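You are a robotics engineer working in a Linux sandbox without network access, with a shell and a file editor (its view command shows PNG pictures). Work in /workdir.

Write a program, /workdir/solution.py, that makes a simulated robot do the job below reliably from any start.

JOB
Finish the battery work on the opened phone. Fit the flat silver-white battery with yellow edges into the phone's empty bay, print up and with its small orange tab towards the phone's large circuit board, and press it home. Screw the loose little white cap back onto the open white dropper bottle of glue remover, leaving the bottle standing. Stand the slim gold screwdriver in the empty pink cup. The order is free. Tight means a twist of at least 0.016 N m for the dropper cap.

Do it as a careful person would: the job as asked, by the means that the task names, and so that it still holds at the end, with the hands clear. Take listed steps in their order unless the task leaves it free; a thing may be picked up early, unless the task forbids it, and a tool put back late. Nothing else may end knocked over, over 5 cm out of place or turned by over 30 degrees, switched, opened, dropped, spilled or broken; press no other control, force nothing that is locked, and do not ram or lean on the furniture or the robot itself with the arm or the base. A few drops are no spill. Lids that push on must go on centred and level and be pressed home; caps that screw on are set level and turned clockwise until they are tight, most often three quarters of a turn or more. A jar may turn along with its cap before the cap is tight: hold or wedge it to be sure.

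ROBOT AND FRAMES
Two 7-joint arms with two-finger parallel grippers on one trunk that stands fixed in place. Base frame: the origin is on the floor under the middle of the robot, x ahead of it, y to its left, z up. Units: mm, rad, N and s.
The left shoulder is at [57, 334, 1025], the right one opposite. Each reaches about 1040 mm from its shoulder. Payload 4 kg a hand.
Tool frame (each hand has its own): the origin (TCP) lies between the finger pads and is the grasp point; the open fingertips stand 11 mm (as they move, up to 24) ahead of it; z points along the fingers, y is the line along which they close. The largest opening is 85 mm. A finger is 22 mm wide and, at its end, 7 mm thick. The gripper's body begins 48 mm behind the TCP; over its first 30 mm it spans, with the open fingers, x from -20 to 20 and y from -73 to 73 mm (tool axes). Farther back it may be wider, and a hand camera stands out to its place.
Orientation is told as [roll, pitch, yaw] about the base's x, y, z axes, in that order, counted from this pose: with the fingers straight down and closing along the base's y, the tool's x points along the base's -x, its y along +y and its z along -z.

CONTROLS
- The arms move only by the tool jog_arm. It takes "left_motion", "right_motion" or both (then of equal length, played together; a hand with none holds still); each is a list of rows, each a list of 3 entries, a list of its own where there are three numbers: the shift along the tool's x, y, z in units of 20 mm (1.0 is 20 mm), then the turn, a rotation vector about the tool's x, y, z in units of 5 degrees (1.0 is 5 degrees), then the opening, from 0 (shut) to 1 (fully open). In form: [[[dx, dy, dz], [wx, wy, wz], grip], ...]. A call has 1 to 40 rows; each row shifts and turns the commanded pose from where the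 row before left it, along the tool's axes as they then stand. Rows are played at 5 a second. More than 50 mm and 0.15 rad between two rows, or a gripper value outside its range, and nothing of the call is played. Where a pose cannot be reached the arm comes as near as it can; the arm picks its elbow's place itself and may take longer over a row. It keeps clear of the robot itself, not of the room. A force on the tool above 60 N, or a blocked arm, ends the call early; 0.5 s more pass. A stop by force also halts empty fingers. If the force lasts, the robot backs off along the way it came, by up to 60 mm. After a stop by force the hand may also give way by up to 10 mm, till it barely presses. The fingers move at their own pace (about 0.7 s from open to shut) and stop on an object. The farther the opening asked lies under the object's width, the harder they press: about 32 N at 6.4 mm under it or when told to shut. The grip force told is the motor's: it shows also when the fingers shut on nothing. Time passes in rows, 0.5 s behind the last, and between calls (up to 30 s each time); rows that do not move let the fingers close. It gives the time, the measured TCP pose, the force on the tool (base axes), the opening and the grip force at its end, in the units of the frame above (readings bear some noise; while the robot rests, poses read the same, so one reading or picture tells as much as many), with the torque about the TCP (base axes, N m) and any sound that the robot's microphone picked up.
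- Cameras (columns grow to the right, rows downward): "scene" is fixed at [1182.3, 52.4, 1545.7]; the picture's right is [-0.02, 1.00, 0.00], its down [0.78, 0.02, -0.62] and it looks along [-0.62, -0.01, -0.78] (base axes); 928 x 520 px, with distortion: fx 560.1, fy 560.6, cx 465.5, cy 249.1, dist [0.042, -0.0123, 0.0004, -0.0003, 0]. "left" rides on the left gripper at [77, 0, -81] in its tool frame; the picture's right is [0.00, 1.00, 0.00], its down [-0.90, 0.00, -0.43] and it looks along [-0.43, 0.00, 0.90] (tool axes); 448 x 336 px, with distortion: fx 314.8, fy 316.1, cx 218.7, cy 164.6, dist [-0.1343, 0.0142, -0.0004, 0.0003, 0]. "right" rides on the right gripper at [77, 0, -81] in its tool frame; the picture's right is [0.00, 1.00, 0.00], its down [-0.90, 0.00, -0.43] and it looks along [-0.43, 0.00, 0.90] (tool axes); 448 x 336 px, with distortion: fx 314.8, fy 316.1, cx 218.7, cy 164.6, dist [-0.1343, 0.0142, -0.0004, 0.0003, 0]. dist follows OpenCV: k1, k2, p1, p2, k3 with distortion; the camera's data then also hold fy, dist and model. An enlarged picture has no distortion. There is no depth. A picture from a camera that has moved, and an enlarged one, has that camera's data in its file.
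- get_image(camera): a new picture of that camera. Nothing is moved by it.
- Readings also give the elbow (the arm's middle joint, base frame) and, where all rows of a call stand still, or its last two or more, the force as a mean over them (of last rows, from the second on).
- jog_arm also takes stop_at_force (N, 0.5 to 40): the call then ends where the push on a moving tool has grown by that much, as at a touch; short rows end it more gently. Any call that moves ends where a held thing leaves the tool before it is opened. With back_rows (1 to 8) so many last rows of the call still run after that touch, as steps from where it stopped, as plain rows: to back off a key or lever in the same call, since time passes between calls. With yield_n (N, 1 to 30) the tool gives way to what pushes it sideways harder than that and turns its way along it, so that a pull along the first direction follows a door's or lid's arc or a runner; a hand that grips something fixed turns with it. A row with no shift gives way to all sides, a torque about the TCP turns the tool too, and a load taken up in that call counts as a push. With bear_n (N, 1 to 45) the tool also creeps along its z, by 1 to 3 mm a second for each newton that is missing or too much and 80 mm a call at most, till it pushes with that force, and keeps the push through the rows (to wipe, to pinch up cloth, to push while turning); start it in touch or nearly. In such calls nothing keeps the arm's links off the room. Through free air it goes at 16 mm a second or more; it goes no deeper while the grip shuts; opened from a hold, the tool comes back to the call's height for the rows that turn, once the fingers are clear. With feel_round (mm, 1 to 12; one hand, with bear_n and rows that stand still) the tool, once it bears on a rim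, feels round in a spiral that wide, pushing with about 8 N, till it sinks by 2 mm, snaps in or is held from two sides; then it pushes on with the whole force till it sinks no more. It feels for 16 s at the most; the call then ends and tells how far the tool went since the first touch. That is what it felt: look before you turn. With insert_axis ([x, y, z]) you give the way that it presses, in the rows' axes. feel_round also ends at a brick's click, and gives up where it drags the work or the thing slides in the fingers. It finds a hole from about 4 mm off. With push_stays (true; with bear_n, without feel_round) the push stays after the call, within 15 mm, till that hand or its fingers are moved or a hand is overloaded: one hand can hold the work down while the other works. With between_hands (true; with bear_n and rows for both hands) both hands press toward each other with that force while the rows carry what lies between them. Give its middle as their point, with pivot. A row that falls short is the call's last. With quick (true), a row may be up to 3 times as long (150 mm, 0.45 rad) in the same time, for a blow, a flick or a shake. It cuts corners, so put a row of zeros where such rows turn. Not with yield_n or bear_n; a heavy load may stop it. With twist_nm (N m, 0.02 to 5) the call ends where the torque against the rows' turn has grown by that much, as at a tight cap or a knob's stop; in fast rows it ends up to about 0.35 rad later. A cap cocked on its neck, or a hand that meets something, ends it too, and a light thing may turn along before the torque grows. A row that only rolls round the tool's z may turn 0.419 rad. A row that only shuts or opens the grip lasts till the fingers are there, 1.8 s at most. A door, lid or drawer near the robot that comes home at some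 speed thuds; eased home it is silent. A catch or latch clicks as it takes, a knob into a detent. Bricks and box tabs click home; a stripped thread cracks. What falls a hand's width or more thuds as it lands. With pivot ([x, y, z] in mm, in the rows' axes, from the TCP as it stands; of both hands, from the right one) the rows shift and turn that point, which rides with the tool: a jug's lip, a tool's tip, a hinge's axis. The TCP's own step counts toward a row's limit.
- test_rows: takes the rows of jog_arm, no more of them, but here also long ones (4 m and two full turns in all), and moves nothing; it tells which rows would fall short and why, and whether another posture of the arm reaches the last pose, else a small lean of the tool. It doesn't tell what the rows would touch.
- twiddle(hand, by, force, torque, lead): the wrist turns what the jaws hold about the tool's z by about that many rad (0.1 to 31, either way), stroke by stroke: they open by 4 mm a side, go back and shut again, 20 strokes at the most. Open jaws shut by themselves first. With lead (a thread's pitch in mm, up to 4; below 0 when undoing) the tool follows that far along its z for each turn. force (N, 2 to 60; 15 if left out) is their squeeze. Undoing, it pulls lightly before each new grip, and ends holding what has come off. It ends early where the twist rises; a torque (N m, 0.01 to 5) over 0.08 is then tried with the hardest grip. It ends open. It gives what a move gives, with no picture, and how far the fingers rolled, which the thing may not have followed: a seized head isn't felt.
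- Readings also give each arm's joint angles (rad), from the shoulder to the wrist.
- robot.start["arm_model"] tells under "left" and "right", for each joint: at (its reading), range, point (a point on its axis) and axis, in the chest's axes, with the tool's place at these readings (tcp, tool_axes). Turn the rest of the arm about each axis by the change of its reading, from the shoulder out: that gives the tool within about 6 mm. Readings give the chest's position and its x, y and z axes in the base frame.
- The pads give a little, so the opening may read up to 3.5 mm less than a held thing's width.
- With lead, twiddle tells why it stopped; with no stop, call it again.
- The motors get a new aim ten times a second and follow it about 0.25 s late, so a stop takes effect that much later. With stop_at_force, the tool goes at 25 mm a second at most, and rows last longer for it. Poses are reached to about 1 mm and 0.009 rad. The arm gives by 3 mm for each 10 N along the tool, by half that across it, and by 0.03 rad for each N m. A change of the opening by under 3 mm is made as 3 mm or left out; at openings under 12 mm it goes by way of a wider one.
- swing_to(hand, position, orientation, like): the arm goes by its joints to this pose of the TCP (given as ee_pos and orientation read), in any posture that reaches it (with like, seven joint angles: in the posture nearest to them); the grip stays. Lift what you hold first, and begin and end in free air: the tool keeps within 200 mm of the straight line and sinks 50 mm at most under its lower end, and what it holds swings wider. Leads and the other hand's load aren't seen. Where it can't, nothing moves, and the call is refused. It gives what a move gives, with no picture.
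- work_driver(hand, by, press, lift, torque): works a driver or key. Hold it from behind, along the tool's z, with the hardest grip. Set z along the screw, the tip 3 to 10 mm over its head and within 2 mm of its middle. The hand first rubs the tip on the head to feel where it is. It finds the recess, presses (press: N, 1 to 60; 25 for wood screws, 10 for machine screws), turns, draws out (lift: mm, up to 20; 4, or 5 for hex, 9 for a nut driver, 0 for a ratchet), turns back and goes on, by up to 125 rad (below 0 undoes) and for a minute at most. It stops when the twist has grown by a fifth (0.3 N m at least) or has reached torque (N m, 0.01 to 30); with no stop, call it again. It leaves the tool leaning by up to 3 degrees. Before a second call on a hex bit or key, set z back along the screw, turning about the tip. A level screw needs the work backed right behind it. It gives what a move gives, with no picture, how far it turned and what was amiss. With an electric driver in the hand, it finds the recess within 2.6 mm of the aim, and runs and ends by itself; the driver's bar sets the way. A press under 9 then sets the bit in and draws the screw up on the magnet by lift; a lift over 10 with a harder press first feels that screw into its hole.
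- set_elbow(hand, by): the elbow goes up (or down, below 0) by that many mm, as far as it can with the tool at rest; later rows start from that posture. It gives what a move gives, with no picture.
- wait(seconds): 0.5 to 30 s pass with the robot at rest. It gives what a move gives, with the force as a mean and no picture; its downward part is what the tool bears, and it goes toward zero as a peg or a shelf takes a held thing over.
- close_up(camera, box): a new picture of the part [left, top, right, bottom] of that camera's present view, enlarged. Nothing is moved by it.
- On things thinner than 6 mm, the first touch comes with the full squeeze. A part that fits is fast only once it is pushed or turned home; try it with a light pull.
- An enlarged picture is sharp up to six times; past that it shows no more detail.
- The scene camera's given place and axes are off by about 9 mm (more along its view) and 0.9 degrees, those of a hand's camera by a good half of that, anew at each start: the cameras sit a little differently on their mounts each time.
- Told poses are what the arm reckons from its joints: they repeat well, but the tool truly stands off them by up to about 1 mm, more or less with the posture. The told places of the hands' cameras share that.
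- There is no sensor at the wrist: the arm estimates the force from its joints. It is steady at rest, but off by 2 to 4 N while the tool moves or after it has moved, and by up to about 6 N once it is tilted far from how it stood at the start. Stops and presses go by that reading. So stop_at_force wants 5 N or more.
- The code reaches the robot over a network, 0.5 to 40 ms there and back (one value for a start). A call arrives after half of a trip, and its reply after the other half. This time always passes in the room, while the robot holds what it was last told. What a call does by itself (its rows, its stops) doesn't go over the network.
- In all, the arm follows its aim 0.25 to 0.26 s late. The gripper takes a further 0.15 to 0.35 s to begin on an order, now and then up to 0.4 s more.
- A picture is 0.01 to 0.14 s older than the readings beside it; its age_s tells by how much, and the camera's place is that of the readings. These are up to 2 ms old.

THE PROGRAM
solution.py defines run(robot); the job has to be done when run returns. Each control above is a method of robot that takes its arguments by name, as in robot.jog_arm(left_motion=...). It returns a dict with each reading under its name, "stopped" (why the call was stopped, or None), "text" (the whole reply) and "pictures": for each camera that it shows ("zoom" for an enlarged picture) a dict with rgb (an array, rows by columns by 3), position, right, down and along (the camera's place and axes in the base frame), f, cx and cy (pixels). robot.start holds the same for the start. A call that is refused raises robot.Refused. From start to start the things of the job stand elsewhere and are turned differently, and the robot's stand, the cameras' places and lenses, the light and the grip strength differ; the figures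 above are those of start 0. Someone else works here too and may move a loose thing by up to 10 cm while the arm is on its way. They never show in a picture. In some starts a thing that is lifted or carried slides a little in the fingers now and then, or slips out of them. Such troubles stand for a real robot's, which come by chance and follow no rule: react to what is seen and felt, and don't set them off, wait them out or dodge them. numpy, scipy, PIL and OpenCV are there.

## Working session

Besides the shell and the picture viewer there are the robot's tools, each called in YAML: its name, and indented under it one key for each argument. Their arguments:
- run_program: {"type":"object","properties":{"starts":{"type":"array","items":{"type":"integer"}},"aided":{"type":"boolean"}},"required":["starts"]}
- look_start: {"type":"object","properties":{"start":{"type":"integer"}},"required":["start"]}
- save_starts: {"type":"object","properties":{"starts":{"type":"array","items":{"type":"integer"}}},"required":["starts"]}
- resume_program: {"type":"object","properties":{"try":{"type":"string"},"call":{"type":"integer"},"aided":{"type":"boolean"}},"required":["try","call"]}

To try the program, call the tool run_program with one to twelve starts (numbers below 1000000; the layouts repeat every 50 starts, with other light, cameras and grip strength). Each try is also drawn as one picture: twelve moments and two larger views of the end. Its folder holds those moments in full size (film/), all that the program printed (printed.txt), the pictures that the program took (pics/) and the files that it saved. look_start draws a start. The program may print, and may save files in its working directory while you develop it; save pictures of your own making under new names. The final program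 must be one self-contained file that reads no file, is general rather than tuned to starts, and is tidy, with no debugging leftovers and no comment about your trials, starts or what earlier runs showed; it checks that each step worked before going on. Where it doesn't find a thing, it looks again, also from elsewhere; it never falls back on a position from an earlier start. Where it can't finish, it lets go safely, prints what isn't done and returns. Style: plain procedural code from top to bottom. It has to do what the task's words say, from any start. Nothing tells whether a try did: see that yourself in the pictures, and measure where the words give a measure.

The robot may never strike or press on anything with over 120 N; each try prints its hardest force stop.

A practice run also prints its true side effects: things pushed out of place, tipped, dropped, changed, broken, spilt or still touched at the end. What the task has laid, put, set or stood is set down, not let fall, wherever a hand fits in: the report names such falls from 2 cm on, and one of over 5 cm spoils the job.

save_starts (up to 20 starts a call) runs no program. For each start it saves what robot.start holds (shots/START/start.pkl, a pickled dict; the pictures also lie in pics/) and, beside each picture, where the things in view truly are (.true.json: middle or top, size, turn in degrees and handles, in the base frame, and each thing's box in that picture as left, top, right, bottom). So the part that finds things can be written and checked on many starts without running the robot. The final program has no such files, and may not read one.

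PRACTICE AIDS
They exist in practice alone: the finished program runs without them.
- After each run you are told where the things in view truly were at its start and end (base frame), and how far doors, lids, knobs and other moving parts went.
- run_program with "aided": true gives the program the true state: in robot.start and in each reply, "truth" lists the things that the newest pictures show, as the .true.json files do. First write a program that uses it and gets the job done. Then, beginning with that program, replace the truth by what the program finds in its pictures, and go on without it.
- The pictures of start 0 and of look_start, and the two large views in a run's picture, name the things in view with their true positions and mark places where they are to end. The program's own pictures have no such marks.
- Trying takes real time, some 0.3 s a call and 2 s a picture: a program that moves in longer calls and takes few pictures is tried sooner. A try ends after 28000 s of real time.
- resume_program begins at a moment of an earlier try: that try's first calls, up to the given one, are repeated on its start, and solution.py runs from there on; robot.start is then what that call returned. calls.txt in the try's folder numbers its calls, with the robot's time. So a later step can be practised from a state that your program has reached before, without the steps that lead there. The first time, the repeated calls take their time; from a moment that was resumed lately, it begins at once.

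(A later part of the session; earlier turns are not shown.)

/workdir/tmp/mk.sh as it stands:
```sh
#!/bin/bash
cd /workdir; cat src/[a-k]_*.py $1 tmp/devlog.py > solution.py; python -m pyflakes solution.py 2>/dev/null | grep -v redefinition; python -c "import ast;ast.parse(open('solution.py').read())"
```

```bash
cd /workdir && cat src/i_*.py src/k_*.py; cat tmp/devlog.py; cat tmp/s.sh tmp/b.sh
```

```text
# ---------------------------------------------------------------- the cap

CAP_WIDTH, CAP_OPENING = 13.2, 26.0
CAP_SET_ON, CAP_SCREWED_DOWN = 40.3, 38.4
STROKE = 50.0
# Grips on the fallen cap, the best first: the hand's lean towards the spout, and across it.
FALLEN_CAP_GRIPS = sorted(itertools.product(range(-40, 26, 5), range(-18, 19, 3)), key=lambda grip: abs(grip[0]) / 3 + abs(grip[1]))
HELD_CAP = dict(KINDS["cap"], hidden=0.6, sure=0.4, slack=(1.5, 1.5, 0.1, 3, 3, 0.1))


def cap_grip(p, heading, tilt, height=2.0, opening=CAP_WIDTH):
    """The tool's pose with the finger heels beside an upright cap, `height` over its foot."""
    R = lean(heading, tilt)
    return p + yawed(heading) @ [-0.5, 0, height] - R @ finger_heel(opening), R


def stroke_ends(tilt):
    """The tool's poses at the start and the end of one stroke on the bottle."""
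    p = THINGS["bottle"][0] + CAP_SET_ON * UP
    return [cap_grip(p, outward("left", p) + side * STROKE / 2, tilt, 1.5) for side in (1, -1)]


def screwing_tilts():
    return [tilt for tilt in (40, 35, 45, 50, 55, 60) if all(reachable("left", *pose) for pose in stroke_ends(tilt))]


def pick_cap(robot):
    """Takes the standing cap by its skirt.

    Gives its foot in the tool frame, the hand's tilt and how much lower the bench was felt than seen, or None.
    """
    p = THINGS["cap"][0]
    choices = [[cap_grip(p, outward("left", p) + aside, tilt)] for tilt in screwing_tilts() for aside in (0, 15, -15, 30, -30, 45, -45)]
    way = roomiest("left", choices, CAP_OPENING, obstacles("cap"), 10)
    if way is None:
        return None
    heading, tilt = heading_of(way[0][1][:, 2]), slope_of(-way[0][1])
    ARMS["opening"]["left"] = 50.0
    approach(robot, *cap_grip(p + yawed(heading) @ [-45, 0, 45], heading, tilt))
    if not still_there(robot, "cap"):
        return None
    p = THINGS["cap"][0]
    ARMS["opening"]["left"] = CAP_OPENING
    if not (move(robot, "left", *cap_grip(p, heading, tilt, 45)) and settle(robot, "left", *cap_grip(p, heading, tilt, 4, CAP_OPENING))):
        return None
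    bench_lower = feel(robot, "left", -UP, 4)
    foot = p - bench_lower * UP
    if abs(bench_lower) > 3.5 or not settle(robot, "left", *cap_grip(foot, heading, tilt)):
        return None
    set_fingers(robot, "left", 0)
    return (in_hand("left", foot, np.eye(3))[0] * [1, 0, 1], tilt, bench_lower) if abs(width("left") - CAP_WIDTH) < 2.5 else None


def set_cap_on(robot, foot, tilt, bench_lower):
    """Carries the held cap to the bottle, lines it up by sight and lowers it onto the neck; False if that fails.

    The thread takes the cap a little higher than the bare neck stops it, so the touch tells whether it is centred.
    """
    R = stroke_ends(tilt)[0][1]
    behind = THINGS["bottle"][0] + yawed(heading_of(R[:, 2])) @ [-38, 0, 47]
    if not (shift(robot, "left", 10 * UP, 6, 1) and travel(robot, "left", behind - R @ foot, R, 15) and holding("left")):
        return False
    cap = sight(robot, HELD_CAP, tool_point("left", foot), UPRIGHT, 3)
    foot = in_hand("left", *cap)[0] if cap else foot
    if not still_there(robot, "bottle", sure=0.33):
        return False
    for x, y in ((0, 0), (2.5, 0), (-2.5, 0), (0, 2.5), (0, -2.5), (0, 0)):
        if not (settle(robot, "left", THINGS["bottle"][0] + [x, y, 47] - R @ foot, R) and holding("left")):
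            return False
        lower = feel(robot, "left", -UP, 47 - CAP_SET_ON + bench_lower)
        if not 1.4 < lower < 6:
            break
    return lower < 6 and holding("left")


def screw_stroke(robot, push, steer):
    """Turns the held cap clockwise by one stroke while pushing on it, so that the table holds the bottle; then lets go.

    On the way it moves the cap sideways by steer.
    """
    p, R = tool_pose("left")
    press, turned = push * press_way("left", 0.3), yawed(-STROKE) @ R
    axis = finger_heel(CAP_WIDTH) + 0.5 * R.T @ unit(flat(R[:, 2]))
    q = p + (R - turned) @ axis + steer
    corners = [(p, R), (p + press, R), (p + press, R), (q + press, turned)]
    follow(robot, "left", poses_through(corners, step=4, turn=4, about=axis), 1)
    sunk = p[2] - tool_pose("left")[0][2]
    shift(robot, "left", -press - sunk * UP, 4, 0)
    set_fingers(robot, "left", CAP_OPENING)
    return tool_point("left", axis)


def screw_cap(robot, pushes):
    """Grips the cap anew for each stroke and keeps the bottle from wandering; False if the cap isn't there to be gripped."""
    home = THINGS["bottle"][0]
    for push in pushes:
        tilts = screwing_tilts()
        ARMS["opening"]["left"] = CAP_OPENING
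        if not tilts or not move(robot, "left", *stroke_ends(tilts[0])[0], 8, finger_heel(CAP_WIDTH)):
            return False
        cap = sight(robot, dict(KINDS["cap"], hidden=0.6, sure=0.45), THINGS["bottle"][0] + 39 * UP, UPRIGHT, 4)
        if cap:
            THINGS["bottle"] = at_height(cap[0], home[2]), np.eye(3)
        settle(robot, "left", *stroke_ends(tilts[0])[0])
        set_fingers(robot, "left", 0)
        if abs(width("left") - CAP_WIDTH) > 2.5:
            return False
        THINGS["bottle"] = at_height(screw_stroke(robot, push, np.clip(home - THINGS["bottle"][0], -1.5, 1.5)), home[2]), np.eye(3)
    return True


def cap_height(robot):
    """How high the cap's foot stands over the bottle's, seen from the side; None if it isn't on the standing bottle."""
    for aside in (0, -25, 25):
        face(robot, THINGS["bottle"][0] + 35 * UP, 220, aside, 78)
        view = look(robot, THINGS["bottle"][0] + 32 * UP, 80)
        p, R, bottle_score = best_fit(view, dict(KINDS["bottle"], edges=shoulder_edges), THINGS["bottle"][0], 8, UPRIGHT)
        q, _, cap_score = fit([view], KINDS["cap"], p + 39 * UP, R, (0.05, 0.05, 3, 0.1, 0.1, 0.1), 2.5)
        if bottle_score > 0.45 and cap_score > 0.45:
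            THINGS["bottle"] = p, np.eye(3)
            return q[2] - p[2]
    return None


def tighten_cap(robot):
    """Screws the cap down until it is seen at the end of its thread, and then pulls it tight; None if it isn't on."""
    screw_stroke(robot, 4, np.zeros(3))
    down = False
    for pushes in [[4, 6, 8, 12, 12, 16, 16]] + [[18, 18, 18]] * 6:
        turned = screw_cap(robot, pushes)
        back_off(robot, "left")
        height = cap_height(robot)
        if height is None and locate(robot, "closed bottle"):
            THINGS["bottle"] = THINGS.pop("closed bottle")
            height = cap_height(robot)
        if height is None:
            return None
        was_down, down = down, abs(height - CAP_SCREWED_DOWN) < 0.5
        if was_down and turned and down:
            return True
        for p, R in (stroke_ends(tilt)[0] for tilt in screwing_tilts()[:1]):
            approach(robot, p - 60 * R[:, 2], R)
    return False


def carry_cap(robot):
    """Moves the standing cap onto the bottle and keeps hold of it there; if that fails, it goes back."""
    grip = pick_cap(robot)
    if grip:
        picked_at = tool_pose("left")
        THINGS.pop("cap")
        if set_cap_on(robot, *grip):
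            return True
        set_down(robot, "left", *picked_at)
        THINGS["cap"] = resting("cap", tool_point("left", grip[0])), np.eye(3)
    return False


def free_spots():
    """The two places along the near side of the bench that leave the cap the most room."""
    spots = [resting("cap", on_mat(-62, y)) for y in (120, 185, 210, 235)]
    return sorted(spots, key=lambda spot: -clearance(spot[None], obstacles()))[:2]


def ways_to_right_cap():
    """The tool's poses across the fallen cap's skirt, and tipped over so that the cap is about upright on a free spot.

    The fingers reach as little past the cap's foot as a hold on the skirt allows, since they keep it off the bench.
    """
    p, R = THINGS["fallen cap"]
    axis = unit(flat(R[:, 2]))
    for (along, across), spot, aside in itertools.product(FALLEN_CAP_GRIPS, free_spots(), (0, 25, -25)):
        swing, backward = rot(math.radians(across) * axis), math.radians(max(-along, 0.1))
        heel_over = 22 * math.sin(backward) + abs(across) / 4 - CAP_WIDTH / 2
        heel_behind = max(1.5, (heel_over + 1.8) / math.tan(backward) - 2.5)
        heels = [(p + heel_over * swing @ UP - heel_behind * axis, swing @ lean(heading_of(axis), along)),
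                 (spot + 4 * UP, lean(outward("left", spot) + aside, min(90 + along, 73)))]
        if heel_behind < 9:
            yield [(heel - turn @ finger_heel(CAP_WIDTH), turn) for heel, turn in heels]


def ways_to_move_cap():
    """The tool's poses astride the fallen cap, however it lies, and with it laid on a free spot, spout towards the arm."""
    p, R = THINGS["fallen cap"]
    ahead = outward("left", p)
    asides = sorted(itertools.product(range(-75, 76, 15), range(-45, 46, 15)),
                    key=lambda pair: abs(pair[0]) / 2 - abs(wrapped(heading_of(R[:, 2]) - pair[0] + pair[1] - ahead)))
    for (taken, laid), spot, tilt in itertools.product(asides, free_spots(), (45, 55, 35, 25)):
        across = yawed(ahead + taken)[:, 1]
        yield [cap_grip(p + 6 * (across @ R[:, 2]) * across, ahead + taken, tilt, -CAP_WIDTH / 2),
               cap_grip(spot, outward("left", spot) + laid, tilt, 0.0)]


def carry_fallen_cap(robot, way, opening, name):
    """Takes the fallen cap at the first pose of a way and sets it down at the second, where it is noted under that name."""
    (p, R), before, unrolled = way[0], THINGS["fallen cap"][0], tool_pose("left")[1]
    ARMS["opening"]["left"] = 50.0
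    if not (travel(robot, "left", p + 55 * UP, R) and still_there(robot, "fallen cap")):
        return
    ARMS["opening"]["left"] = opening
    if settle(robot, "left", p + flat(THINGS.pop("fallen cap")[0] - before) + 8 * UP, R) and feel(robot, "left", -UP, 8) > -4:
        set_fingers(robot, "left", 0)
        shift(robot, "left", 32 * UP, 8, 1)
        travel(robot, "left", tool_pose("left")[0], unrolled)
        set_down(robot, "left", *way[1])
        THINGS[name] = resting(name, tool_point("left", finger_heel(CAP_WIDTH))), np.eye(3)


def right_cap(robot):
    """Stands the fallen cap up, or else lays it where that can be done; False if it can't be gripped.

    It tips the last of the way onto its foot by itself when the fingers open.
    """
    for ways, opening, name in ((ways_to_right_cap, 22.0, "cap"), (ways_to_move_cap, 28.0, "fallen cap")):
        way = roomiest("left", ways(), opening, obstacles(), 4)
        if way:
            carry_fallen_cap(robot, way, opening, name)
            return True
    return False


def close_bottle(robot):
    """Sets the cap on the bottle and screws it tight, starting over whenever a step goes wrong."""
    for _ in range(12):
        names = sorted(("cap", "fallen cap"), key=lambda name: name not in THINGS)
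        found = next((name for name in names if locate(robot, name)), None)
        if not (found and locate(robot, "bottle")):
            return False
        if found == "cap":
            tight = tighten_cap(robot) if carry_cap(robot) else None
            if tight is not None:
                return tight
        elif not right_cap(robot):
            return False
        back_off(robot, "left")
    return False


# ---------------------------------------------------------------- the job

def let_go(robot, hand):
    """Lowers whatever the hand still holds until it touches, and takes the hand away."""
    if holding(hand):
        feel(robot, hand, -UP, tool_pose(hand)[0][2] - BENCH_HEIGHT)
    back_off(robot, hand)
    go_home(robot, hand)


def run(robot):
    keep(robot.start)
    for hand in ("right", "left"):
        swing_home(robot, hand)
    if not (survey(robot, "scene") or survey(robot, "left")):
        print("Nothing is done: the work mat was not found.")
        return
    for names in (("phone", "cup"), ("bottle", "cap")):
        for name in names:
            locate(robot, name)
        go_home(robot, "left")
    for step, undone in ((fit_battery, "The battery is not home in the phone."), (close_bottle, "The cap is not tight on the bottle."),
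                         (put_driver_away, "The screwdriver does not stand in the cup.")):
        try:
            if not step(robot):
                print(undone)
        except robot.Refused as refusal:
            print(undone, "The robot refused a move:", refusal)
            for hand in READY:
                let_go(robot, hand)
        go_home(robot, "left")


# ---- development hooks (never part of the final file)
import builtins, pickle, traceback, time
_OUT = open('out.txt', 'w')
def print(*a, **k):
    builtins.print(*a, file=_OUT, flush=True, **k)
np.set_printoptions(precision=2, suppress=True, linewidth=200)
DEV = {'log': [], 'stack': [], 'seen': {}, 'o': None, 'quiet': 0}
NAMES = {'phone battery': 'battery', 'opened phone': 'phone', 'dropper cap': 'cap', 'glue remover bottle': 'bottle', 'precision screwdriver': 'driver', 'pen cup': 'cup'}
def _clock(): return (ARMS['reading'] or {}).get('clock')
def _ind(): return '  ' * len(DEV['stack'])
def _truth(r):
    for t in r.get('truth') or []:
        if t['name'] == 'opened phone' and DEV['o'] is None: DEV['o'] = np.array(t['centre']) - [851, -37, 772]
    for t in r.get('truth') or []:
        if t['name'] in NAMES and not (t['name'] == 'dropper cap' and t['centre'][0] - DEV['o'][0] > 985):
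            n = NAMES[t['name']]; old = DEV.setdefault('told', {}).get(n)
            if old is None or norm(np.subtract(old['centre'], t['centre'])) > 2.5 or abs(old['tilt'] - t['tilt']) > 3:
                print(_ind() + 'TRUTH', n, t['centre'], t['yaw'], t['tilt'], 't', _clock()); DEV['told'][n] = t
            DEV['seen'][n] = t
def C(n): return np.array(DEV['seen'][n]['centre'], float)
class Spy:
    def __init__(s, robot):
        s.r = robot; s.start = robot.start; s.Refused = robot.Refused; s.n = 0; _truth(robot.start)
    def __getattr__(s, name):
        def call(**k):
            s.n += 1; DEV['calls'] = s.n
            r = getattr(s.r, name)(**k); _truth(r)
            if r.get('heard'): print(_ind() + 'HEARD', r['heard'], r.get('clock'))
            if r.get('stopped') and 'as much as was asked' not in r['stopped']: print(_ind() + 'STOPPED:', r['stopped'][:100], r.get('clock'))
            return r
        return call
def _fmt(v):
    if hasattr(v, 'Refused'): return ''
    if isinstance(v, dict): return ''
    if isinstance(v, np.ndarray):
        if v.shape == (3, 3): return 'E' + str(Rotation.from_matrix(v).as_euler('xyz', degrees=True).round(1))
        return str(v.round(2)) if v.size < 8 else '..'
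    if isinstance(v, (tuple, list)): return '(' + ' '.join(_fmt(a) for a in v[:6]) + ')'
    if isinstance(v, (float, np.floating)): return '%.2f' % v
    return str(v)
def _trace(name, args=True, enter=False, only_false=False):
    f = globals()[name]
    def g(*a, **k):
        label = name + ' ' + (' '.join(x for x in map(_fmt, a[:args] if args is not True else a) if x) if args else '')
        if enter: print(_ind() + '>', label, 't', _clock(), 'call', DEV.get('calls'))
        DEV['stack'].append(name + ''.join(':' + x for x in a[1:2] if isinstance(x, str)))
        try: r = f(*a, **k)
        finally: DEV['stack'].pop()
        if not (only_false and r): print(_ind() + label, '->', _fmt(r), 't', _clock())
        return r
    globals()[name] = g
_look = look
def look(robot, at=None, size=None):
    v = _look(robot, at, size)
    DEV['log'].append(dict(tag='/'.join(DEV['stack']), at=at, size=size, view=dict(v, rgb=v['rgb'].astype(np.uint8), free=v['free'].astype(np.uint8)), seen=dict(DEV['seen']), pose=tool_pose('left'), right=tool_pose('right'), width=width('left'), o=DEV['o'], things=dict(THINGS), clock=_clock(), fits=[], call=DEV['calls']))
    return v
def _kind(kind): return kind['edges'].__name__[:-6]
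_fit = fit
def fit(views, kind, p, R, slack, reach):
    r = _fit(views, kind, p, R, slack, reach); n = _kind(kind)
    if DEV['log']: DEV['log'][-1]['fits'].append((n, len(views), p, R, slack, reach, r))
    if not DEV['quiet']: print(_ind() + 'fit', n, len(views), _fmt(r), '#%d' % (len(DEV['log']) - 1))
    return r
_best = best_fit
def best_fit(view, kind, p, spread, turns):
    slack = {k: v for k, v in kind.items() if k not in ('edges', 'channel', 'turns')}
    DEV['quiet'] = 1; r = _best(view, kind, p, spread, turns); DEV['quiet'] = 0
    if DEV['log']: DEV['log'][-1].setdefault('best', []).append((_kind(kind), p, spread, turns if len(turns) < 3 else None, slack, r))
    print(_ind() + ('tile' if spread > 40 else 'best'), _kind(kind), _fmt(r), '#%d' % (len(DEV['log']) - 1))
    return r
_feel = feel
def feel(robot, hand, way, gap):
    p = tool_pose(hand)[0]; r = _feel(robot, hand, way, gap)
    print(_ind() + 'feel %.1f' % r, bool(ARMS['reading']['stopped']), 'went', (tool_pose(hand)[0] - p).round(1), 'heel', tool_point(hand, finger_heel(width(hand))).round(1), 'F', ARMS['reading'][hand + '_ft_force'])
    return r
_move = move
def move(robot, hand, p, R, *a, **k):
    r = _move(robot, hand, p, R, *a, **k)
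    if not r: print(_ind() + 'MOVE FAILED', hand, _fmt((p, R)), 'at', _fmt(tool_pose(hand)), np.array(ARMS['reading'][hand + '_joint angles']))
    return r
_set_fingers = set_fingers
def set_fingers(robot, hand, opening):
    r = _set_fingers(robot, hand, opening)
    if holding(hand) and 'screw_cap' not in DEV['stack']: print(_ind() + 'width', width(hand), 'tool', _fmt(tool_pose(hand)), 'low %.1f' % (hand_points(width(hand)) @ tool_pose(hand)[1].T + tool_pose(hand)[0])[:, 2].min(), 'N', ARMS['reading'][hand + '_finger_force'], ARMS['reading'][hand + '_ft_force'])
    return r
for _n in ('face', 'travel', 'settle'): _trace(_n, 2, only_false=True)
_trace('roomiest', 1, only_false=True)
for _n in ('locate',): _trace(_n, 2, enter=True)
for _n in ('confirm', 'still_there', 'fit_mount'): _trace(_n, 2)
for _n in list(globals()):
    if callable(globals()[_n]) and _n.startswith(('pick_', 'lay_', 'press_b', 'screw_', 'stand_', 'set_cap', 'fit_battery', 'close_bottle', 'slide_', 'tighten', 'carry_b', 'right_cap', 'carry_f', 'survey', 'put_', 'set_down', 'carry_c')): _trace(_n, 0, enter=True)
    elif callable(globals()[_n]) and _n.endswith(('_is_home', '_is_down', '_in_cup', 'seat_offset', 'cap_height', 'see_phone')): _trace(_n, 0)
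_run = run
def run(robot):
    t0 = time.time()
    try: _run(Spy(robot))
    except Exception:
        print(traceback.format_exc()); builtins.print(traceback.format_exc()[-600:])
    finally:
        print('END', _clock(), 'calls', DEV.get('calls'), 'pics', len(DEV['log']), 'real', round(time.time() - t0))
        for n, t in DEV['seen'].items(): print('  ', n, t['centre'], t['yaw'], t['tilt'])
        pickle.dump(DEV['log'], open('log.pkl', 'wb'))
_shift = shift
def shift(robot, hand, by, *a, **k):
    if DEV['stack'] and DEV['stack'][-1] == 'screw_stroke':
        r = ARMS['reading']; print(_ind() + 'STROKE back', np.round(by, 1), 'F', r['left_ft_force'], 'T', r['left_ft_torque'], 'bottle', DEV['seen']['bottle']['centre'], DEV['seen']['bottle']['yaw'], 'cap', DEV['seen']['cap']['centre'][2], DEV['seen']['cap']['yaw'])
    return _shift(robot, hand, by, *a, **k)
_approach = approach
def approach(robot, p, R, spare=35.0):
    t = _clock(); r = _approach(robot, p, R, spare)
    if spare: print(_ind() + 'approach', r, np.array(ARMS['reading']['left_joint angles']), 'took %.1f' % (_clock() - t))
    return r
#!/bin/bash
# one-glance summary of runs
for d in /workdir/runs/$1_*; do r=$(basename $d); echo "== $r $(grep END $d/out.txt)"; /workdir/tmp/b.sh $r | grep -E "False|FAILED|STOPPED|Trace|Error|not |HEARD [^s]" | grep -v -E "confirm" | cut -c1-100; echo "   confirms failed: $(grep -E 'confirm .* False' $d/out.txt | awk '{print $2}' | uniq -c | tr -s ' \n' ' ') heights: $(grep 'cap_height' $d/out.txt | awk '{print $3}' | tr '\n' ' ') snap: $(grep -c 'HEARD snap' $d/out.txt) $(tail -7 $d/out.txt | grep -E 'phone|battery' | tr -s ' \n' ' ')"; done
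#!/bin/bash
# very brief view of runs
for r in "$@"; do echo "=== $r"; cat /workdir/runs/$r/out.txt | grep -v -E "^ *(tile|> |confirm .* True|fit (fingers|mat)|fit_mount|locate .* True|still_there .* True|see_phone.* True|screw_stroke|STROKE|best|survey)" | grep -v "t None" | sed -E 's/ +/ /g; s/\[ /[/g; s/-0\. /0 /g; s/\.0([], ])/\1/g; s/TRUTH/T/' | cut -c1-${W:-125}; done
```

```bash
cd /workdir && tmp/mk.sh && wc -l solution.py && ls runs | sed 's/.*start//' | sort -n | uniq | tr '\n' ' '
```

```text
1597 solution.py
0 1 2 3 4 5 6 7 8 9 10 11 12 13 14 15 16 17 18 19 20 21 22 23 24 25 26 27 28 29 30 31 32 33 34 35 36 37 38 39 53 55 57 58 60 61 64 65 
```

run_program:
  starts: [66,67,69,71,72,74,75,77]
  aided: true

```text
start 66: the program ran to its end; ended at 466 s after 276 calls; force stops 0; side effects: none; picture: runs/055_start66/film.png
truly, at the start (base frame, mm): opened phone middle [801.0, -87.0, 772.0], turned -99.0 degrees; glue remover bottle middle [722.0, 185.0, 779.0], turned 3.0 degrees; precision screwdriver middle [725.0, -203.0, 767.0], turned 0.0 degrees; cup top [811.0, -202.0, 767.0], turned -14.0 degrees; warm preset key middle [720.0, -374.0, 868.0], slid to -0.0 (shut 0.0, open 2.0); temperature up key middle [733.0, -345.0, 868.0], slid to -0.0 (shut 0.0, open 2.0); temperature down key middle [743.0, -323.0, 868.0], slid to -0.0 (shut 0.0, open 2.0); hot air handpiece middle [730.0, -439.0, 854.0], turned -108.0 degrees; station power switch middle [718.0, -373.0, 829.0], turned to 12.0 degrees (shut -12.0, open 12.0); air flow dial middle [733.0, -332.0, 834.0], turned to 120.0 degrees (shut 0.0, open 240.0); dropper cap middle [740.0, 150.0, 770.0], turned -90.0 degrees; near clamp screw middle [736.0, 243.0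, 772.0], turned to -0.0 degrees (shut -3240.0, open 3240.0); hot air station middle [788.0, -401.0, 843.0], turned -114.0 degrees; tape scrap middle [769.0, 127.0, 760.0], turned -90.0 degrees; phone battery middle [767.0, 35.0, 765.0], turned -90.0 degrees; near holder jaw middle [784.0, 249.0, 776.0], slid to 0.0 (shut -18.0, open 18.0)
truly, at the end (base frame, mm): opened phone middle [799.0, -86.0, 772.0], turned -98.0 degrees; glue remover bottle middle [721.0, 186.0, 779.0], turned -140.0 degrees; precision screwdriver middle [822.0, -201.0, 812.0], turned 111.0 degrees; cup top [811.0, -202.0, 767.0], turned -14.0 degrees; dropper cap middle [721.0, 186.0, 809.0], turned 109.0 degrees; warm preset key middle [720.0, -374.0, 868.0], slid to -0.0 (shut 0.0, open 2.0); temperature up key middle [733.0, -345.0, 868.0], slid to -0.0 (shut 0.0, open 2.0); hot air handpiece middle [730.0, -439.0, 854.0], turned -108.0 degrees; near clamp screw middle [736.0, 243.0, 772.0], turned to -0.0 degrees (shut -3240.0, open 3240.0); temperature down key middle [743.0, -323.0, 868.0], slid to -0.0 (shut 0.0, open 2.0); station power switch middle [718.0, -373.0, 829.0], turned to 12.0 degrees (shut -12.0, open 12.0); air flow dial middle [733.0, -332.0, 834.0], turned to 120.0 degrees (shut 0.0, open 240.0); near holder jaw middle [784.0, 249.0, 776.0], slid to 0.0 (shut -18.0, open 18.0); tape scrap middle [769.0, 127.0, 760.0], turned -90.0 degrees; board holder middle [818.0, 265.0, 770.0], turned -83.0 degrees; hot air station middle [788.0, -401.0, 843.0], turned -114.0 degrees
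truly, parts that move: warm preset key slides from 0 (shut) to 2 (open) mm: -0 at the start, -0 to -0 on the way, -0 at the end; temperature up key slides from 0 (shut) to 2 (open) mm: -0 at the start, -0 to -0 on the way, -0 at the end; temperature down key slides from 0 (shut) to 2 (open) mm: -0 at the start, -0 to -0 on the way, -0 at the end; station power switch turns from -12 (shut) to 12 (open) degrees: 12 at the start, 12 to 12 on the way, 12 at the end; air flow dial turns from 0 (shut) to 240 (open) degrees: 120 at the start, 120 to 120 on the way, 120 at the end; near clamp screw turns from -3240 (shut) to 3240 (open) degrees: -0 at the start, -0 to -0 on the way, -0 at the end; near holder jaw slides from -18 (shut) to 18 (open) mm: 0 at the start, 0 to 0 on the way, 0 at the end; far holder jaw slides from -18 (shut) to 18 (open) mm: 0 at the start, 0 to 0 on the way, 0 at the end

start 67: the program ran to its end; ended at 459 s after 286 calls; force stops 0; side effects: none; picture: runs/055_start67/film.png
truly, at the start (base frame, mm): opened phone middle [851.0, -87.0, 772.0], turned -99.0 degrees; glue remover bottle middle [826.0, 169.0, 779.0], turned 43.0 degrees; precision screwdriver middle [775.0, -203.0, 767.0], turned 0.0 degrees; cup top [825.0, -210.0, 767.0], turned -90.0 degrees; warm preset key middle [770.0, -374.0, 868.0], slid to -0.0 (shut 0.0, open 2.0); station power switch middle [768.0, -373.0, 829.0], turned to 12.0 degrees (shut -12.0, open 12.0); air flow dial middle [783.0, -332.0, 834.0], turned to 120.0 degrees (shut 0.0, open 240.0); hot air handpiece middle [780.0, -439.0, 854.0], turned -108.0 degrees; near clamp screw middle [786.0, 243.0, 772.0], turned to -0.0 degrees (shut -3240.0, open 3240.0); dropper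 cap middle [790.0, 150.0, 770.0], turned -90.0 degrees; near holder jaw middle [834.0, 249.0, 776.0], slid to 0.0 (shut -18.0, open 18.0); phone battery middle [817.0, 35.0, 765.0], turned -90.0 degrees; pen cup middle [825.0, -210.0, 793.0], turned -90.0 degrees; ribbon cable middle [775.0, 390.0, 761.0], turned 0.0 degrees; hot air station middle [838.0, -401.0, 843.0], turned -114.0 degrees; earthing lead middle [744.0, -400.0, 701.0]
truly, at the end (base frame, mm): opened phone middle [849.0, -87.0, 772.0], turned -99.0 degrees; glue remover bottle middle [826.0, 168.0, 779.0], turned -117.0 degrees; precision screwdriver middle [836.0, -208.0, 813.0], turned 110.0 degrees; cup top [825.0, -210.0, 767.0], turned -90.0 degrees; warm preset key middle [770.0, -374.0, 868.0], slid to -0.0 (shut 0.0, open 2.0); near clamp screw middle [786.0, 243.0, 772.0], turned to -0.0 degrees (shut -3240.0, open 3240.0); hot air handpiece middle [780.0, -439.0, 854.0], turned -108.0 degrees; temperature up key middle [783.0, -345.0, 868.0], slid to -0.0 (shut 0.0, open 2.0); dropper cap middle [826.0, 168.0, 809.0], turned 106.0 degrees; temperature down key middle [793.0, -323.0, 868.0], slid to -0.0 (shut 0.0, open 2.0); station power switch middle [768.0, -373.0, 829.0], turned to 12.0 degrees (shut -12.0, open 12.0); air flow dial middle [783.0, -332.0, 834.0], turned to 120.0 degrees (shut 0.0, open 240.0); near holder jaw middle [834.0, 249.0, 776.0], slid to 0.0 (shut -18.0, open 18.0); tape scrap middle [819.0, 127.0, 760.0], turned -90.0 degrees; ribbon cable middle [775.0, 390.0, 761.0], turned 0.0 degrees; board holder middle [868.0, 265.0, 770.0], turned -83.0 degrees
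truly, parts that move: warm preset key slides from 0 (shut) to 2 (open) mm: -0 at the start, -0 to -0 on the way, -0 at the end; station power switch turns from -12 (shut) to 12 (open) degrees: 12 at the start, 12 to 12 on the way, 12 at the end; air flow dial turns from 0 (shut) to 240 (open) degrees: 120 at the start, 120 to 120 on the way, 120 at the end; near clamp screw turns from -3240 (shut) to 3240 (open) degrees: -0 at the start, -0 to -0 on the way, -0 at the end; near holder jaw slides from -18 (shut) to 18 (open) mm: 0 at the start, 0 to 0 on the way, 0 at the end; far holder jaw slides from -18 (shut) to 18 (open) mm: 0 at the start, 0 to 0 on the way, 0 at the end; temperature down key slides from 0 (shut) to 2 (open) mm: -0 at the start, -0 to -0 on the way, -0 at the end; temperature up key slides from 0 (shut) to 2 (open) mm: -0 at the start, -0 to -0 on the way, -0 at the end

start 69: the program ran to its end; ended at 465 s after 286 calls; force stops 0; side effects: none; picture: runs/055_start69/film.png
truly, at the start (base frame, mm): opened phone middle [851.0, -37.0, 772.0], turned -99.0 degrees; glue remover bottle middle [888.0, 180.0, 779.0], turned 92.0 degrees; precision screwdriver middle [775.0, -153.0, 767.0], turned 0.0 degrees; cup top [825.0, -160.0, 767.0], turned -90.0 degrees; temperature up key middle [783.0, -295.0, 868.0], slid to -0.0 (shut 0.0, open 2.0); temperature down key middle [793.0, -273.0, 868.0], slid to -0.0 (shut 0.0, open 2.0); warm preset key middle [770.0, -324.0, 868.0], slid to -0.0 (shut 0.0, open 2.0); air flow dial middle [783.0, -282.0, 834.0], turned to 120.0 degrees (shut 0.0, open 240.0); station power switch middle [768.0, -323.0, 829.0], turned to 12.0 degrees (shut -12.0, open 12.0); dropper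 cap middle [790.0, 200.0, 770.0], turned -90.0 degrees; near clamp screw middle [786.0, 293.0, 772.0], turned to -0.0 degrees (shut -3240.0, open 3240.0); hot air handpiece middle [780.0, -389.0, 854.0], turned -108.0 degrees; pen cup middle [825.0, -160.0, 793.0], turned -90.0 degrees; tape scrap middle [819.0, 177.0, 760.0], turned -90.0 degrees; charging port board middle [782.0, -26.0, 768.0], turned -99.0 degrees; near holder jaw middle [834.0, 299.0, 776.0], slid to 0.0 (shut -18.0, open 18.0)
truly, at the end (base frame, mm): opened phone middle [849.0, -36.0, 772.0], turned -98.0 degrees; glue remover bottle middle [888.0, 180.0, 779.0], turned -57.0 degrees; precision screwdriver middle [836.0, -159.0, 812.0], turned 112.0 degrees; cup top [825.0, -160.0, 767.0], turned -90.0 degrees; warm preset key middle [770.0, -324.0, 868.0], slid to -0.0 (shut 0.0, open 2.0); hot air handpiece middle [780.0, -389.0, 854.0], turned -108.0 degrees; near clamp screw middle [786.0, 293.0, 772.0], turned to -0.0 degrees (shut -3240.0, open 3240.0); temperature up key middle [783.0, -295.0, 868.0], slid to -0.0 (shut 0.0, open 2.0); station power switch middle [768.0, -323.0, 829.0], turned to 12.0 degrees (shut -12.0, open 12.0); tape scrap middle [819.0, 177.0, 760.0], turned -90.0 degrees; temperature down key middle [793.0, -273.0, 868.0], slid to -0.0 (shut 0.0, open 2.0); near holder jaw middle [834.0, 299.0, 776.0], slid to 0.0 (shut -18.0, open 18.0); air flow dial middle [783.0, -282.0, 834.0], turned to 120.0 degrees (shut 0.0, open 240.0); dropper cap middle [888.0, 180.0, 809.0], turned 146.0 degrees; charging port board middle [781.0, -26.0, 768.0], turned -98.0 degrees; hot air station middle [838.0, -351.0, 843.0], turned -114.0 degrees
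truly, parts that move: temperature up key slides from 0 (shut) to 2 (open) mm: -0 at the start, -0 to -0 on the way, -0 at the end; temperature down key slides from 0 (shut) to 2 (open) mm: -0 at the start, -0 to -0 on the way, -0 at the end; warm preset key slides from 0 (shut) to 2 (open) mm: -0 at the start, -0 to -0 on the way, -0 at the end; air flow dial turns from 0 (shut) to 240 (open) degrees: 120 at the start, 120 to 120 on the way, 120 at the end; station power switch turns from -12 (shut) to 12 (open) degrees: 12 at the start, 12 to 12 on the way, 12 at the end; near clamp screw turns from -3240 (shut) to 3240 (open) degrees: -0 at the start, -0 to -0 on the way, -0 at the end; near holder jaw slides from -18 (shut) to 18 (open) mm: 0 at the start, 0 to 0 on the way, 0 at the end; far holder jaw slides from -18 (shut) to 18 (open) mm: 0 at the start, 0 to 0 on the way, 0 at the end

start 71: the program ran to its end; ended at 481 s after 307 calls; force stops 0; side effects: none; picture: runs/055_start71/film.png
truly, at the start (base frame, mm): opened phone middle [801.0, -37.0, 772.0], turned -99.0 degrees; glue remover bottle middle [725.0, 233.0, 779.0], turned -14.0 degrees; precision screwdriver middle [725.0, -153.0, 767.0], turned 0.0 degrees; cup top [775.0, -160.0, 767.0], turned -90.0 degrees; temperature down key middle [743.0, -273.0, 868.0], slid to -0.0 (shut 0.0, open 2.0); temperature up key middle [733.0, -295.0, 868.0], slid to -0.0 (shut 0.0, open 2.0); dropper cap middle [740.0, 200.0, 770.0], turned -90.0 degrees; air flow dial middle [733.0, -282.0, 834.0], turned to 120.0 degrees (shut 0.0, open 240.0); near clamp screw middle [736.0, 293.0, 772.0], turned to -0.0 degrees (shut -3240.0, open 3240.0); phone battery middle [767.0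, 85.0, 765.0], turned -90.0 degrees; hot air handpiece middle [730.0, -389.0, 854.0], turned -108.0 degrees; pen cup middle [775.0, -160.0, 793.0], turned -90.0 degrees; charging port board middle [732.0, -26.0, 768.0], turned -99.0 degrees; near holder jaw middle [784.0, 299.0, 776.0], slid to 0.0 (shut -18.0, open 18.0); glue wad middle [781.0, -194.0, 763.0], turned -91.0 degrees; hot air station middle [788.0, -351.0, 843.0], turned -114.0 degrees
truly, at the end (base frame, mm): opened phone middle [801.0, -38.0, 772.0], turned -99.0 degrees; glue remover bottle middle [725.0, 232.0, 779.0], turned -171.0 degrees; precision screwdriver middle [785.0, -158.0, 813.0], turned 125.0 degrees; cup top [775.0, -160.0, 767.0], turned -90.0 degrees; dropper cap middle [725.0, 232.0, 809.0], turned 112.0 degrees; warm preset key middle [720.0, -324.0, 868.0], slid to -0.0 (shut 0.0, open 2.0); hot air handpiece middle [730.0, -389.0, 854.0], turned -108.0 degrees; temperature up key middle [733.0, -295.0, 868.0], slid to -0.0 (shut 0.0, open 2.0); near clamp screw middle [736.0, 293.0, 772.0], turned to -0.0 degrees (shut -3240.0, open 3240.0); station power switch middle [718.0, -323.0, 829.0], turned to 12.0 degrees (shut -12.0, open 12.0); near holder jaw middle [784.0, 299.0, 776.0], slid to 0.0 (shut -18.0, open 18.0); air flow dial middle [733.0, -282.0, 834.0], turned to 120.0 degrees (shut 0.0, open 240.0); hot air station middle [788.0, -351.0, 843.0], turned -114.0 degrees; board holder middle [818.0, 315.0, 770.0], turned -83.0 degrees; foam scrap middle [847.0, 148.0, 761.0], turned -90.0 degrees; charging port board middle [733.0, -27.0, 768.0], turned -99.0 degrees
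truly, parts that move: temperature down key slides from 0 (shut) to 2 (open) mm: -0 at the start, -0 to -0 on the way, -0 at the end; temperature up key slides from 0 (shut) to 2 (open) mm: -0 at the start, -0 to -0 on the way, -0 at the end; air flow dial turns from 0 (shut) to 240 (open) degrees: 120 at the start, 120 to 120 on the way, 120 at the end; near clamp screw turns from -3240 (shut) to 3240 (open) degrees: -0 at the start, -0 to -0 on the way, -0 at the end; near holder jaw slides from -18 (shut) to 18 (open) mm: 0 at the start, 0 to 0 on the way, 0 at the end; far holder jaw slides from -18 (shut) to 18 (open) mm: 0 at the start, 0 to 0 on the way, 0 at the end; far clamp screw turns from -3240 (shut) to 3240 (open) degrees: 0 at the start, 0 to 0 on the way, 0 at the end; station power switch turns from -12 (shut) to 12 (open) degrees: 12 at the start, 12 to 12 on the way, 12 at the end

start 72: the program ran to its end; ended at 457 s after 283 calls; force stops 0; side effects: none; picture: runs/055_start72/film.png
truly, at the start (base frame, mm): opened phone middle [901.0, -37.0, 772.0], turned -99.0 degrees; glue remover bottle middle [890.0, 204.0, 779.0], turned -114.0 degrees; precision screwdriver middle [825.0, -153.0, 767.0], turned 0.0 degrees; cup top [875.0, -160.0, 767.0], turned -90.0 degrees; dropper cap middle [840.0, 200.0, 770.0], turned -90.0 degrees; near clamp screw middle [836.0, 293.0, 772.0], turned to -0.0 degrees (shut -3240.0, open 3240.0); tape scrap middle [869.0, 177.0, 760.0], turned -90.0 degrees; phone battery middle [867.0, 85.0, 765.0], turned -90.0 degrees; near holder jaw middle [884.0, 299.0, 776.0], slid to 0.0 (shut -18.0, open 18.0)
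truly, at the end (base frame, mm): opened phone middle [900.0, -37.0, 772.0], turned -99.0 degrees; glue remover bottle middle [885.0, 204.0, 779.0], turned 99.0 degrees; precision screwdriver middle [886.0, -159.0, 812.0], turned 112.0 degrees; cup top [875.0, -160.0, 767.0], turned -90.0 degrees; warm preset key middle [820.0, -324.0, 868.0], slid to -0.0 (shut 0.0, open 2.0); hot air handpiece middle [830.0, -389.0, 854.0], turned -108.0 degrees; near clamp screw middle [836.0, 293.0, 772.0], turned to -0.0 degrees (shut -3240.0, open 3240.0); dropper cap middle [885.0, 204.0, 809.0], turned 149.0 degrees; temperature up key middle [833.0, -295.0, 868.0], slid to -0.0 (shut 0.0, open 2.0); station power switch middle [818.0, -323.0, 829.0], turned to 12.0 degrees (shut -12.0, open 12.0); tape scrap middle [869.0, 177.0, 760.0], turned -90.0 degrees; temperature down key middle [843.0, -273.0, 868.0], slid to -0.0 (shut 0.0, open 2.0); air flow dial middle [833.0, -282.0, 834.0], turned to 120.0 degrees (shut 0.0, open 240.0); near holder jaw middle [884.0, 299.0, 776.0], slid to 0.0 (shut -18.0, open 18.0); charging port board middle [832.0, -26.0, 768.0], turned -99.0 degrees; board holder middle [918.0, 315.0, 770.0], turned -83.0 degrees
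truly, parts that move: near clamp screw turns from -3240 (shut) to 3240 (open) degrees: -0 at the start, -0 to -0 on the way, -0 at the end; near holder jaw slides from -18 (shut) to 18 (open) mm: 0 at the start, 0 to 0 on the way, 0 at the end; warm preset key slides from 0 (shut) to 2 (open) mm: -0 at the start, -0 to -0 on the way, -0 at the end; temperature up key slides from 0 (shut) to 2 (open) mm: -0 at the start, -0 to -0 on the way, -0 at the end; station power switch turns from -12 (shut) to 12 (open) degrees: 12 at the start, 12 to 12 on the way, 12 at the end; temperature down key slides from 0 (shut) to 2 (open) mm: -0 at the start, -0 to -0 on the way, -0 at the end; air flow dial turns from 0 (shut) to 240 (open) degrees: 120 at the start, 120 to 120 on the way, 120 at the end; far holder jaw slides from -18 (shut) to 18 (open) mm: 0 at the start, 0 to 0 on the way, 0 at the end

start 74: the program ran to its end; ended at 502 s after 308 calls; force stops 0; side effects: none; picture: runs/055_start74/film.png
truly, at the start (base frame, mm): opened phone middle [851.0, -37.0, 772.0], turned -99.0 degrees; glue remover bottle middle [779.0, 165.0, 779.0], turned -165.0 degrees; precision screwdriver middle [775.0, -153.0, 767.0], turned 0.0 degrees; cup top [825.0, -160.0, 767.0], turned -90.0 degrees; air flow dial middle [783.0, -282.0, 834.0], turned to 120.0 degrees (shut 0.0, open 240.0); station power switch middle [768.0, -323.0, 829.0], turned to 12.0 degrees (shut -12.0, open 12.0); hot air handpiece middle [780.0, -389.0, 854.0], turned -108.0 degrees; pen cup middle [825.0, -160.0, 793.0], turned -90.0 degrees; earthing lead middle [744.0, -350.0, 701.0]; glue wad middle [831.0, -194.0, 763.0], turned -91.0 degrees; near clamp screw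 middle [786.0, 293.0, 772.0], turned to -0.0 degrees (shut -3240.0, open 3240.0); hot air station middle [838.0, -351.0, 843.0], turned -114.0 degrees; charging port board middle [782.0, -26.0, 768.0], turned -99.0 degrees; dropper cap middle [790.0, 200.0, 770.0], turned -90.0 degrees; rubber scrap middle [856.0, -196.0, 761.0], turned -90.0 degrees; volume key middle [858.0, -100.0, 764.0], turned -90.0 degrees
truly, at the end (base frame, mm): opened phone middle [849.0, -36.0, 772.0], turned -98.0 degrees; glue remover bottle middle [780.0, 163.0, 779.0], turned 34.0 degrees; precision screwdriver middle [836.0, -159.0, 812.0], turned 114.0 degrees; cup top [825.0, -160.0, 767.0], turned -90.0 degrees; dropper cap middle [780.0, 163.0, 809.0], turned 142.0 degrees; warm preset key middle [770.0, -324.0, 868.0], slid to -0.0 (shut 0.0, open 2.0); hot air handpiece middle [780.0, -389.0, 854.0], turned -108.0 degrees; near clamp screw middle [786.0, 293.0, 772.0], turned to -0.0 degrees (shut -3240.0, open 3240.0); temperature up key middle [783.0, -295.0, 868.0], slid to -0.0 (shut 0.0, open 2.0); station power switch middle [768.0, -323.0, 829.0], turned to 12.0 degrees (shut -12.0, open 12.0); tape scrap middle [819.0, 177.0, 760.0], turned -90.0 degrees; near holder jaw middle [834.0, 299.0, 776.0], slid to 0.0 (shut -18.0, open 18.0); air flow dial middle [783.0, -282.0, 834.0], turned to 120.0 degrees (shut 0.0, open 240.0); charging port board middle [781.0, -26.0, 768.0], turned -98.0 degrees; hot air station middle [838.0, -351.0, 843.0], turned -114.0 degrees; board holder middle [868.0, 315.0, 770.0], turned -83.0 degrees
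truly, parts that move: air flow dial turns from 0 (shut) to 240 (open) degrees: 120 at the start, 120 to 120 on the way, 120 at the end; station power switch turns from -12 (shut) to 12 (open) degrees: 12 at the start, 12 to 12 on the way, 12 at the end; near clamp screw turns from -3240 (shut) to 3240 (open) degrees: -0 at the start, -0 to -0 on the way, -0 at the end; near holder jaw slides from -18 (shut) to 18 (open) mm: 0 at the start, 0 to 0 on the way, 0 at the end; temperature down key slides from 0 (shut) to 2 (open) mm: -0 at the start, -0 to -0 on the way, -0 at the end; far holder jaw slides from -18 (shut) to 18 (open) mm: 0 at the start, 0 to 0 on the way, 0 at the end; temperature up key slides from 0 (shut) to 2 (open) mm: -0 at the start, -0 to -0 on the way, -0 at the end; far clamp screw turns from -3240 (shut) to 3240 (open) degrees: 0 at the start, 0 to 0 on the way, 0 at the end

start 75: the program ran to its end; ended at 474 s after 295 calls; force stops 0; side effects: none; picture: runs/055_start75/film.png
truly, at the start (base frame, mm): opened phone middle [851.0, -87.0, 772.0], turned -99.0 degrees; glue remover bottle middle [885.0, 175.0, 779.0], turned 97.0 degrees; precision screwdriver middle [775.0, -203.0, 767.0], turned 0.0 degrees; cup top [825.0, -210.0, 767.0], turned -90.0 degrees; temperature up key middle [783.0, -345.0, 868.0], slid to -0.0 (shut 0.0, open 2.0); warm preset key middle [770.0, -374.0, 868.0], slid to -0.0 (shut 0.0, open 2.0); temperature down key middle [793.0, -323.0, 868.0], slid to -0.0 (shut 0.0, open 2.0); air flow dial middle [783.0, -332.0, 834.0], turned to 120.0 degrees (shut 0.0, open 240.0); station power switch middle [768.0, -373.0, 829.0], turned to 12.0 degrees (shut -12.0, open 12.0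); near clamp screw middle [786.0, 243.0, 772.0], turned to -0.0 degrees (shut -3240.0, open 3240.0); dropper cap middle [790.0, 150.0, 770.0], turned -90.0 degrees; hot air handpiece middle [780.0, -439.0, 854.0], turned -108.0 degrees; near holder jaw middle [834.0, 249.0, 776.0], slid to 0.0 (shut -18.0, open 18.0); pen cup middle [825.0, -210.0, 793.0], turned -90.0 degrees; charging port board middle [782.0, -76.0, 768.0], turned -99.0 degrees; phone battery middle [817.0, 35.0, 765.0], turned -90.0 degrees
truly, at the end (base frame, mm): opened phone middle [848.0, -87.0, 772.0], turned -98.0 degrees; glue remover bottle middle [883.0, 176.0, 779.0], turned -57.0 degrees; precision screwdriver middle [835.0, -206.0, 813.0], turned 92.0 degrees; cup top [825.0, -210.0, 767.0], turned -90.0 degrees; warm preset key middle [770.0, -374.0, 868.0], slid to -0.0 (shut 0.0, open 2.0); near clamp screw middle [786.0, 243.0, 772.0], turned to -0.0 degrees (shut -3240.0, open 3240.0); hot air handpiece middle [780.0, -439.0, 854.0], turned -108.0 degrees; temperature up key middle [783.0, -345.0, 868.0], slid to -0.0 (shut 0.0, open 2.0); temperature down key middle [793.0, -323.0, 868.0], slid to -0.0 (shut 0.0, open 2.0); station power switch middle [768.0, -373.0, 829.0], turned to 12.0 degrees (shut -12.0, open 12.0); air flow dial middle [783.0, -332.0, 834.0], turned to 120.0 degrees (shut 0.0, open 240.0); near holder jaw middle [834.0, 249.0, 776.0], slid to 0.0 (shut -18.0, open 18.0); dropper cap middle [883.0, 176.0, 809.0], turned 144.0 degrees; ribbon cable middle [775.0, 390.0, 761.0], turned 0.0 degrees; board holder middle [868.0, 265.0, 770.0], turned -83.0 degrees; hot air station middle [838.0, -401.0, 843.0], turned -114.0 degrees
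truly, parts that move: temperature up key slides from 0 (shut) to 2 (open) mm: -0 at the start, -0 to -0 on the way, -0 at the end; warm preset key slides from 0 (shut) to 2 (open) mm: -0 at the start, -0 to -0 on the way, -0 at the end; temperature down key slides from 0 (shut) to 2 (open) mm: -0 at the start, -0 to -0 on the way, -0 at the end; air flow dial turns from 0 (shut) to 240 (open) degrees: 120 at the start, 120 to 120 on the way, 120 at the end; station power switch turns from -12 (shut) to 12 (open) degrees: 12 at the start, 12 to 12 on the way, 12 at the end; near clamp screw turns from -3240 (shut) to 3240 (open) degrees: -0 at the start, -0 to -0 on the way, -0 at the end; near holder jaw slides from -18 (shut) to 18 (open) mm: 0 at the start, 0 to 0 on the way, 0 at the end; far holder jaw slides from -18 (shut) to 18 (open) mm: 0 at the start, 0 to 0 on the way, 0 at the end

start 77: the program ran to its end; ended at 516 s after 317 calls; force stops 0; side effects: none; picture: runs/055_start77/film.png
truly, at the start (base frame, mm): opened phone middle [851.0, -37.0, 772.0], turned -99.0 degrees; glue remover bottle middle [855.0, 234.0, 779.0], turned 177.0 degrees; precision screwdriver middle [775.0, -153.0, 767.0], turned 0.0 degrees; cup top [842.0, -158.0, 767.0], turned -85.0 degrees; temperature down key middle [793.0, -273.0, 868.0], slid to -0.0 (shut 0.0, open 2.0); air flow dial middle [783.0, -282.0, 834.0], turned to 120.0 degrees (shut 0.0, open 240.0); hot air handpiece middle [780.0, -389.0, 854.0], turned -108.0 degrees; charging port board middle [782.0, -26.0, 768.0], turned -99.0 degrees; pen cup middle [842.0, -158.0, 793.0], turned -85.0 degrees; glue wad middle [831.0, -194.0, 763.0], turned -91.0 degrees; hot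 air station middle [838.0, -351.0, 843.0], turned -114.0 degrees; volume key middle [858.0, -100.0, 764.0], turned -90.0 degrees; repair mat middle [851.0, -24.0, 761.0], turned -88.0 degrees; earthing lead middle [744.0, -350.0, 701.0]; phone battery middle [817.0, 85.0, 765.0], turned -90.0 degrees
truly, at the end (base frame, mm): opened phone middle [851.0, -34.0, 772.0], turned -98.0 degrees; glue remover bottle middle [855.0, 235.0, 779.0], turned 20.0 degrees; precision screwdriver middle [852.0, -155.0, 813.0], turned 117.0 degrees; cup top [842.0, -158.0, 767.0], turned -85.0 degrees; warm preset key middle [770.0, -324.0, 868.0], slid to -0.0 (shut 0.0, open 2.0); hot air handpiece middle [780.0, -389.0, 854.0], turned -108.0 degrees; near clamp screw middle [786.0, 293.0, 772.0], turned to -0.0 degrees (shut -3240.0, open 3240.0); temperature up key middle [783.0, -295.0, 868.0], slid to -0.0 (shut 0.0, open 2.0); station power switch middle [768.0, -323.0, 829.0], turned to 12.0 degrees (shut -12.0, open 12.0); dropper cap middle [855.0, 235.0, 809.0], turned 148.0 degrees; tape scrap middle [819.0, 177.0, 760.0], turned -90.0 degrees; air flow dial middle [783.0, -282.0, 834.0], turned to 120.0 degrees (shut 0.0, open 240.0); near holder jaw middle [834.0, 299.0, 776.0], slid to 0.0 (shut -18.0, open 18.0); charging port board middle [782.0, -25.0, 768.0], turned -98.0 degrees; hot air station middle [838.0, -351.0, 843.0], turned -114.0 degrees; board holder middle [868.0, 315.0, 770.0], turned -83.0 degrees
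truly, parts that move: temperature down key slides from 0 (shut) to 2 (open) mm: -0 at the start, -0 to -0 on the way, -0 at the end; air flow dial turns from 0 (shut) to 240 (open) degrees: 120 at the start, 120 to 120 on the way, 120 at the end; near clamp screw turns from -3240 (shut) to 3240 (open) degrees: -0 at the start, -0 to -0 on the way, -0 at the end; near holder jaw slides from -18 (shut) to 18 (open) mm: 0 at the start, 0 to 0 on the way, 0 at the end; far holder jaw slides from -18 (shut) to 18 (open) mm: 0 at the start, 0 to 0 on the way, 0 at the end; temperature up key slides from 0 (shut) to 2 (open) mm: -0 at the start, -0 to -0 on the way, -0 at the end; far clamp screw turns from -3240 (shut) to 3240 (open) degrees: 0 at the start, 0 to 0 on the way, 0 at the end; pump dish slides from 0 (shut) to 7 (open) mm: -0 at the start, -0 to -0 on the way, -0 at the end
```

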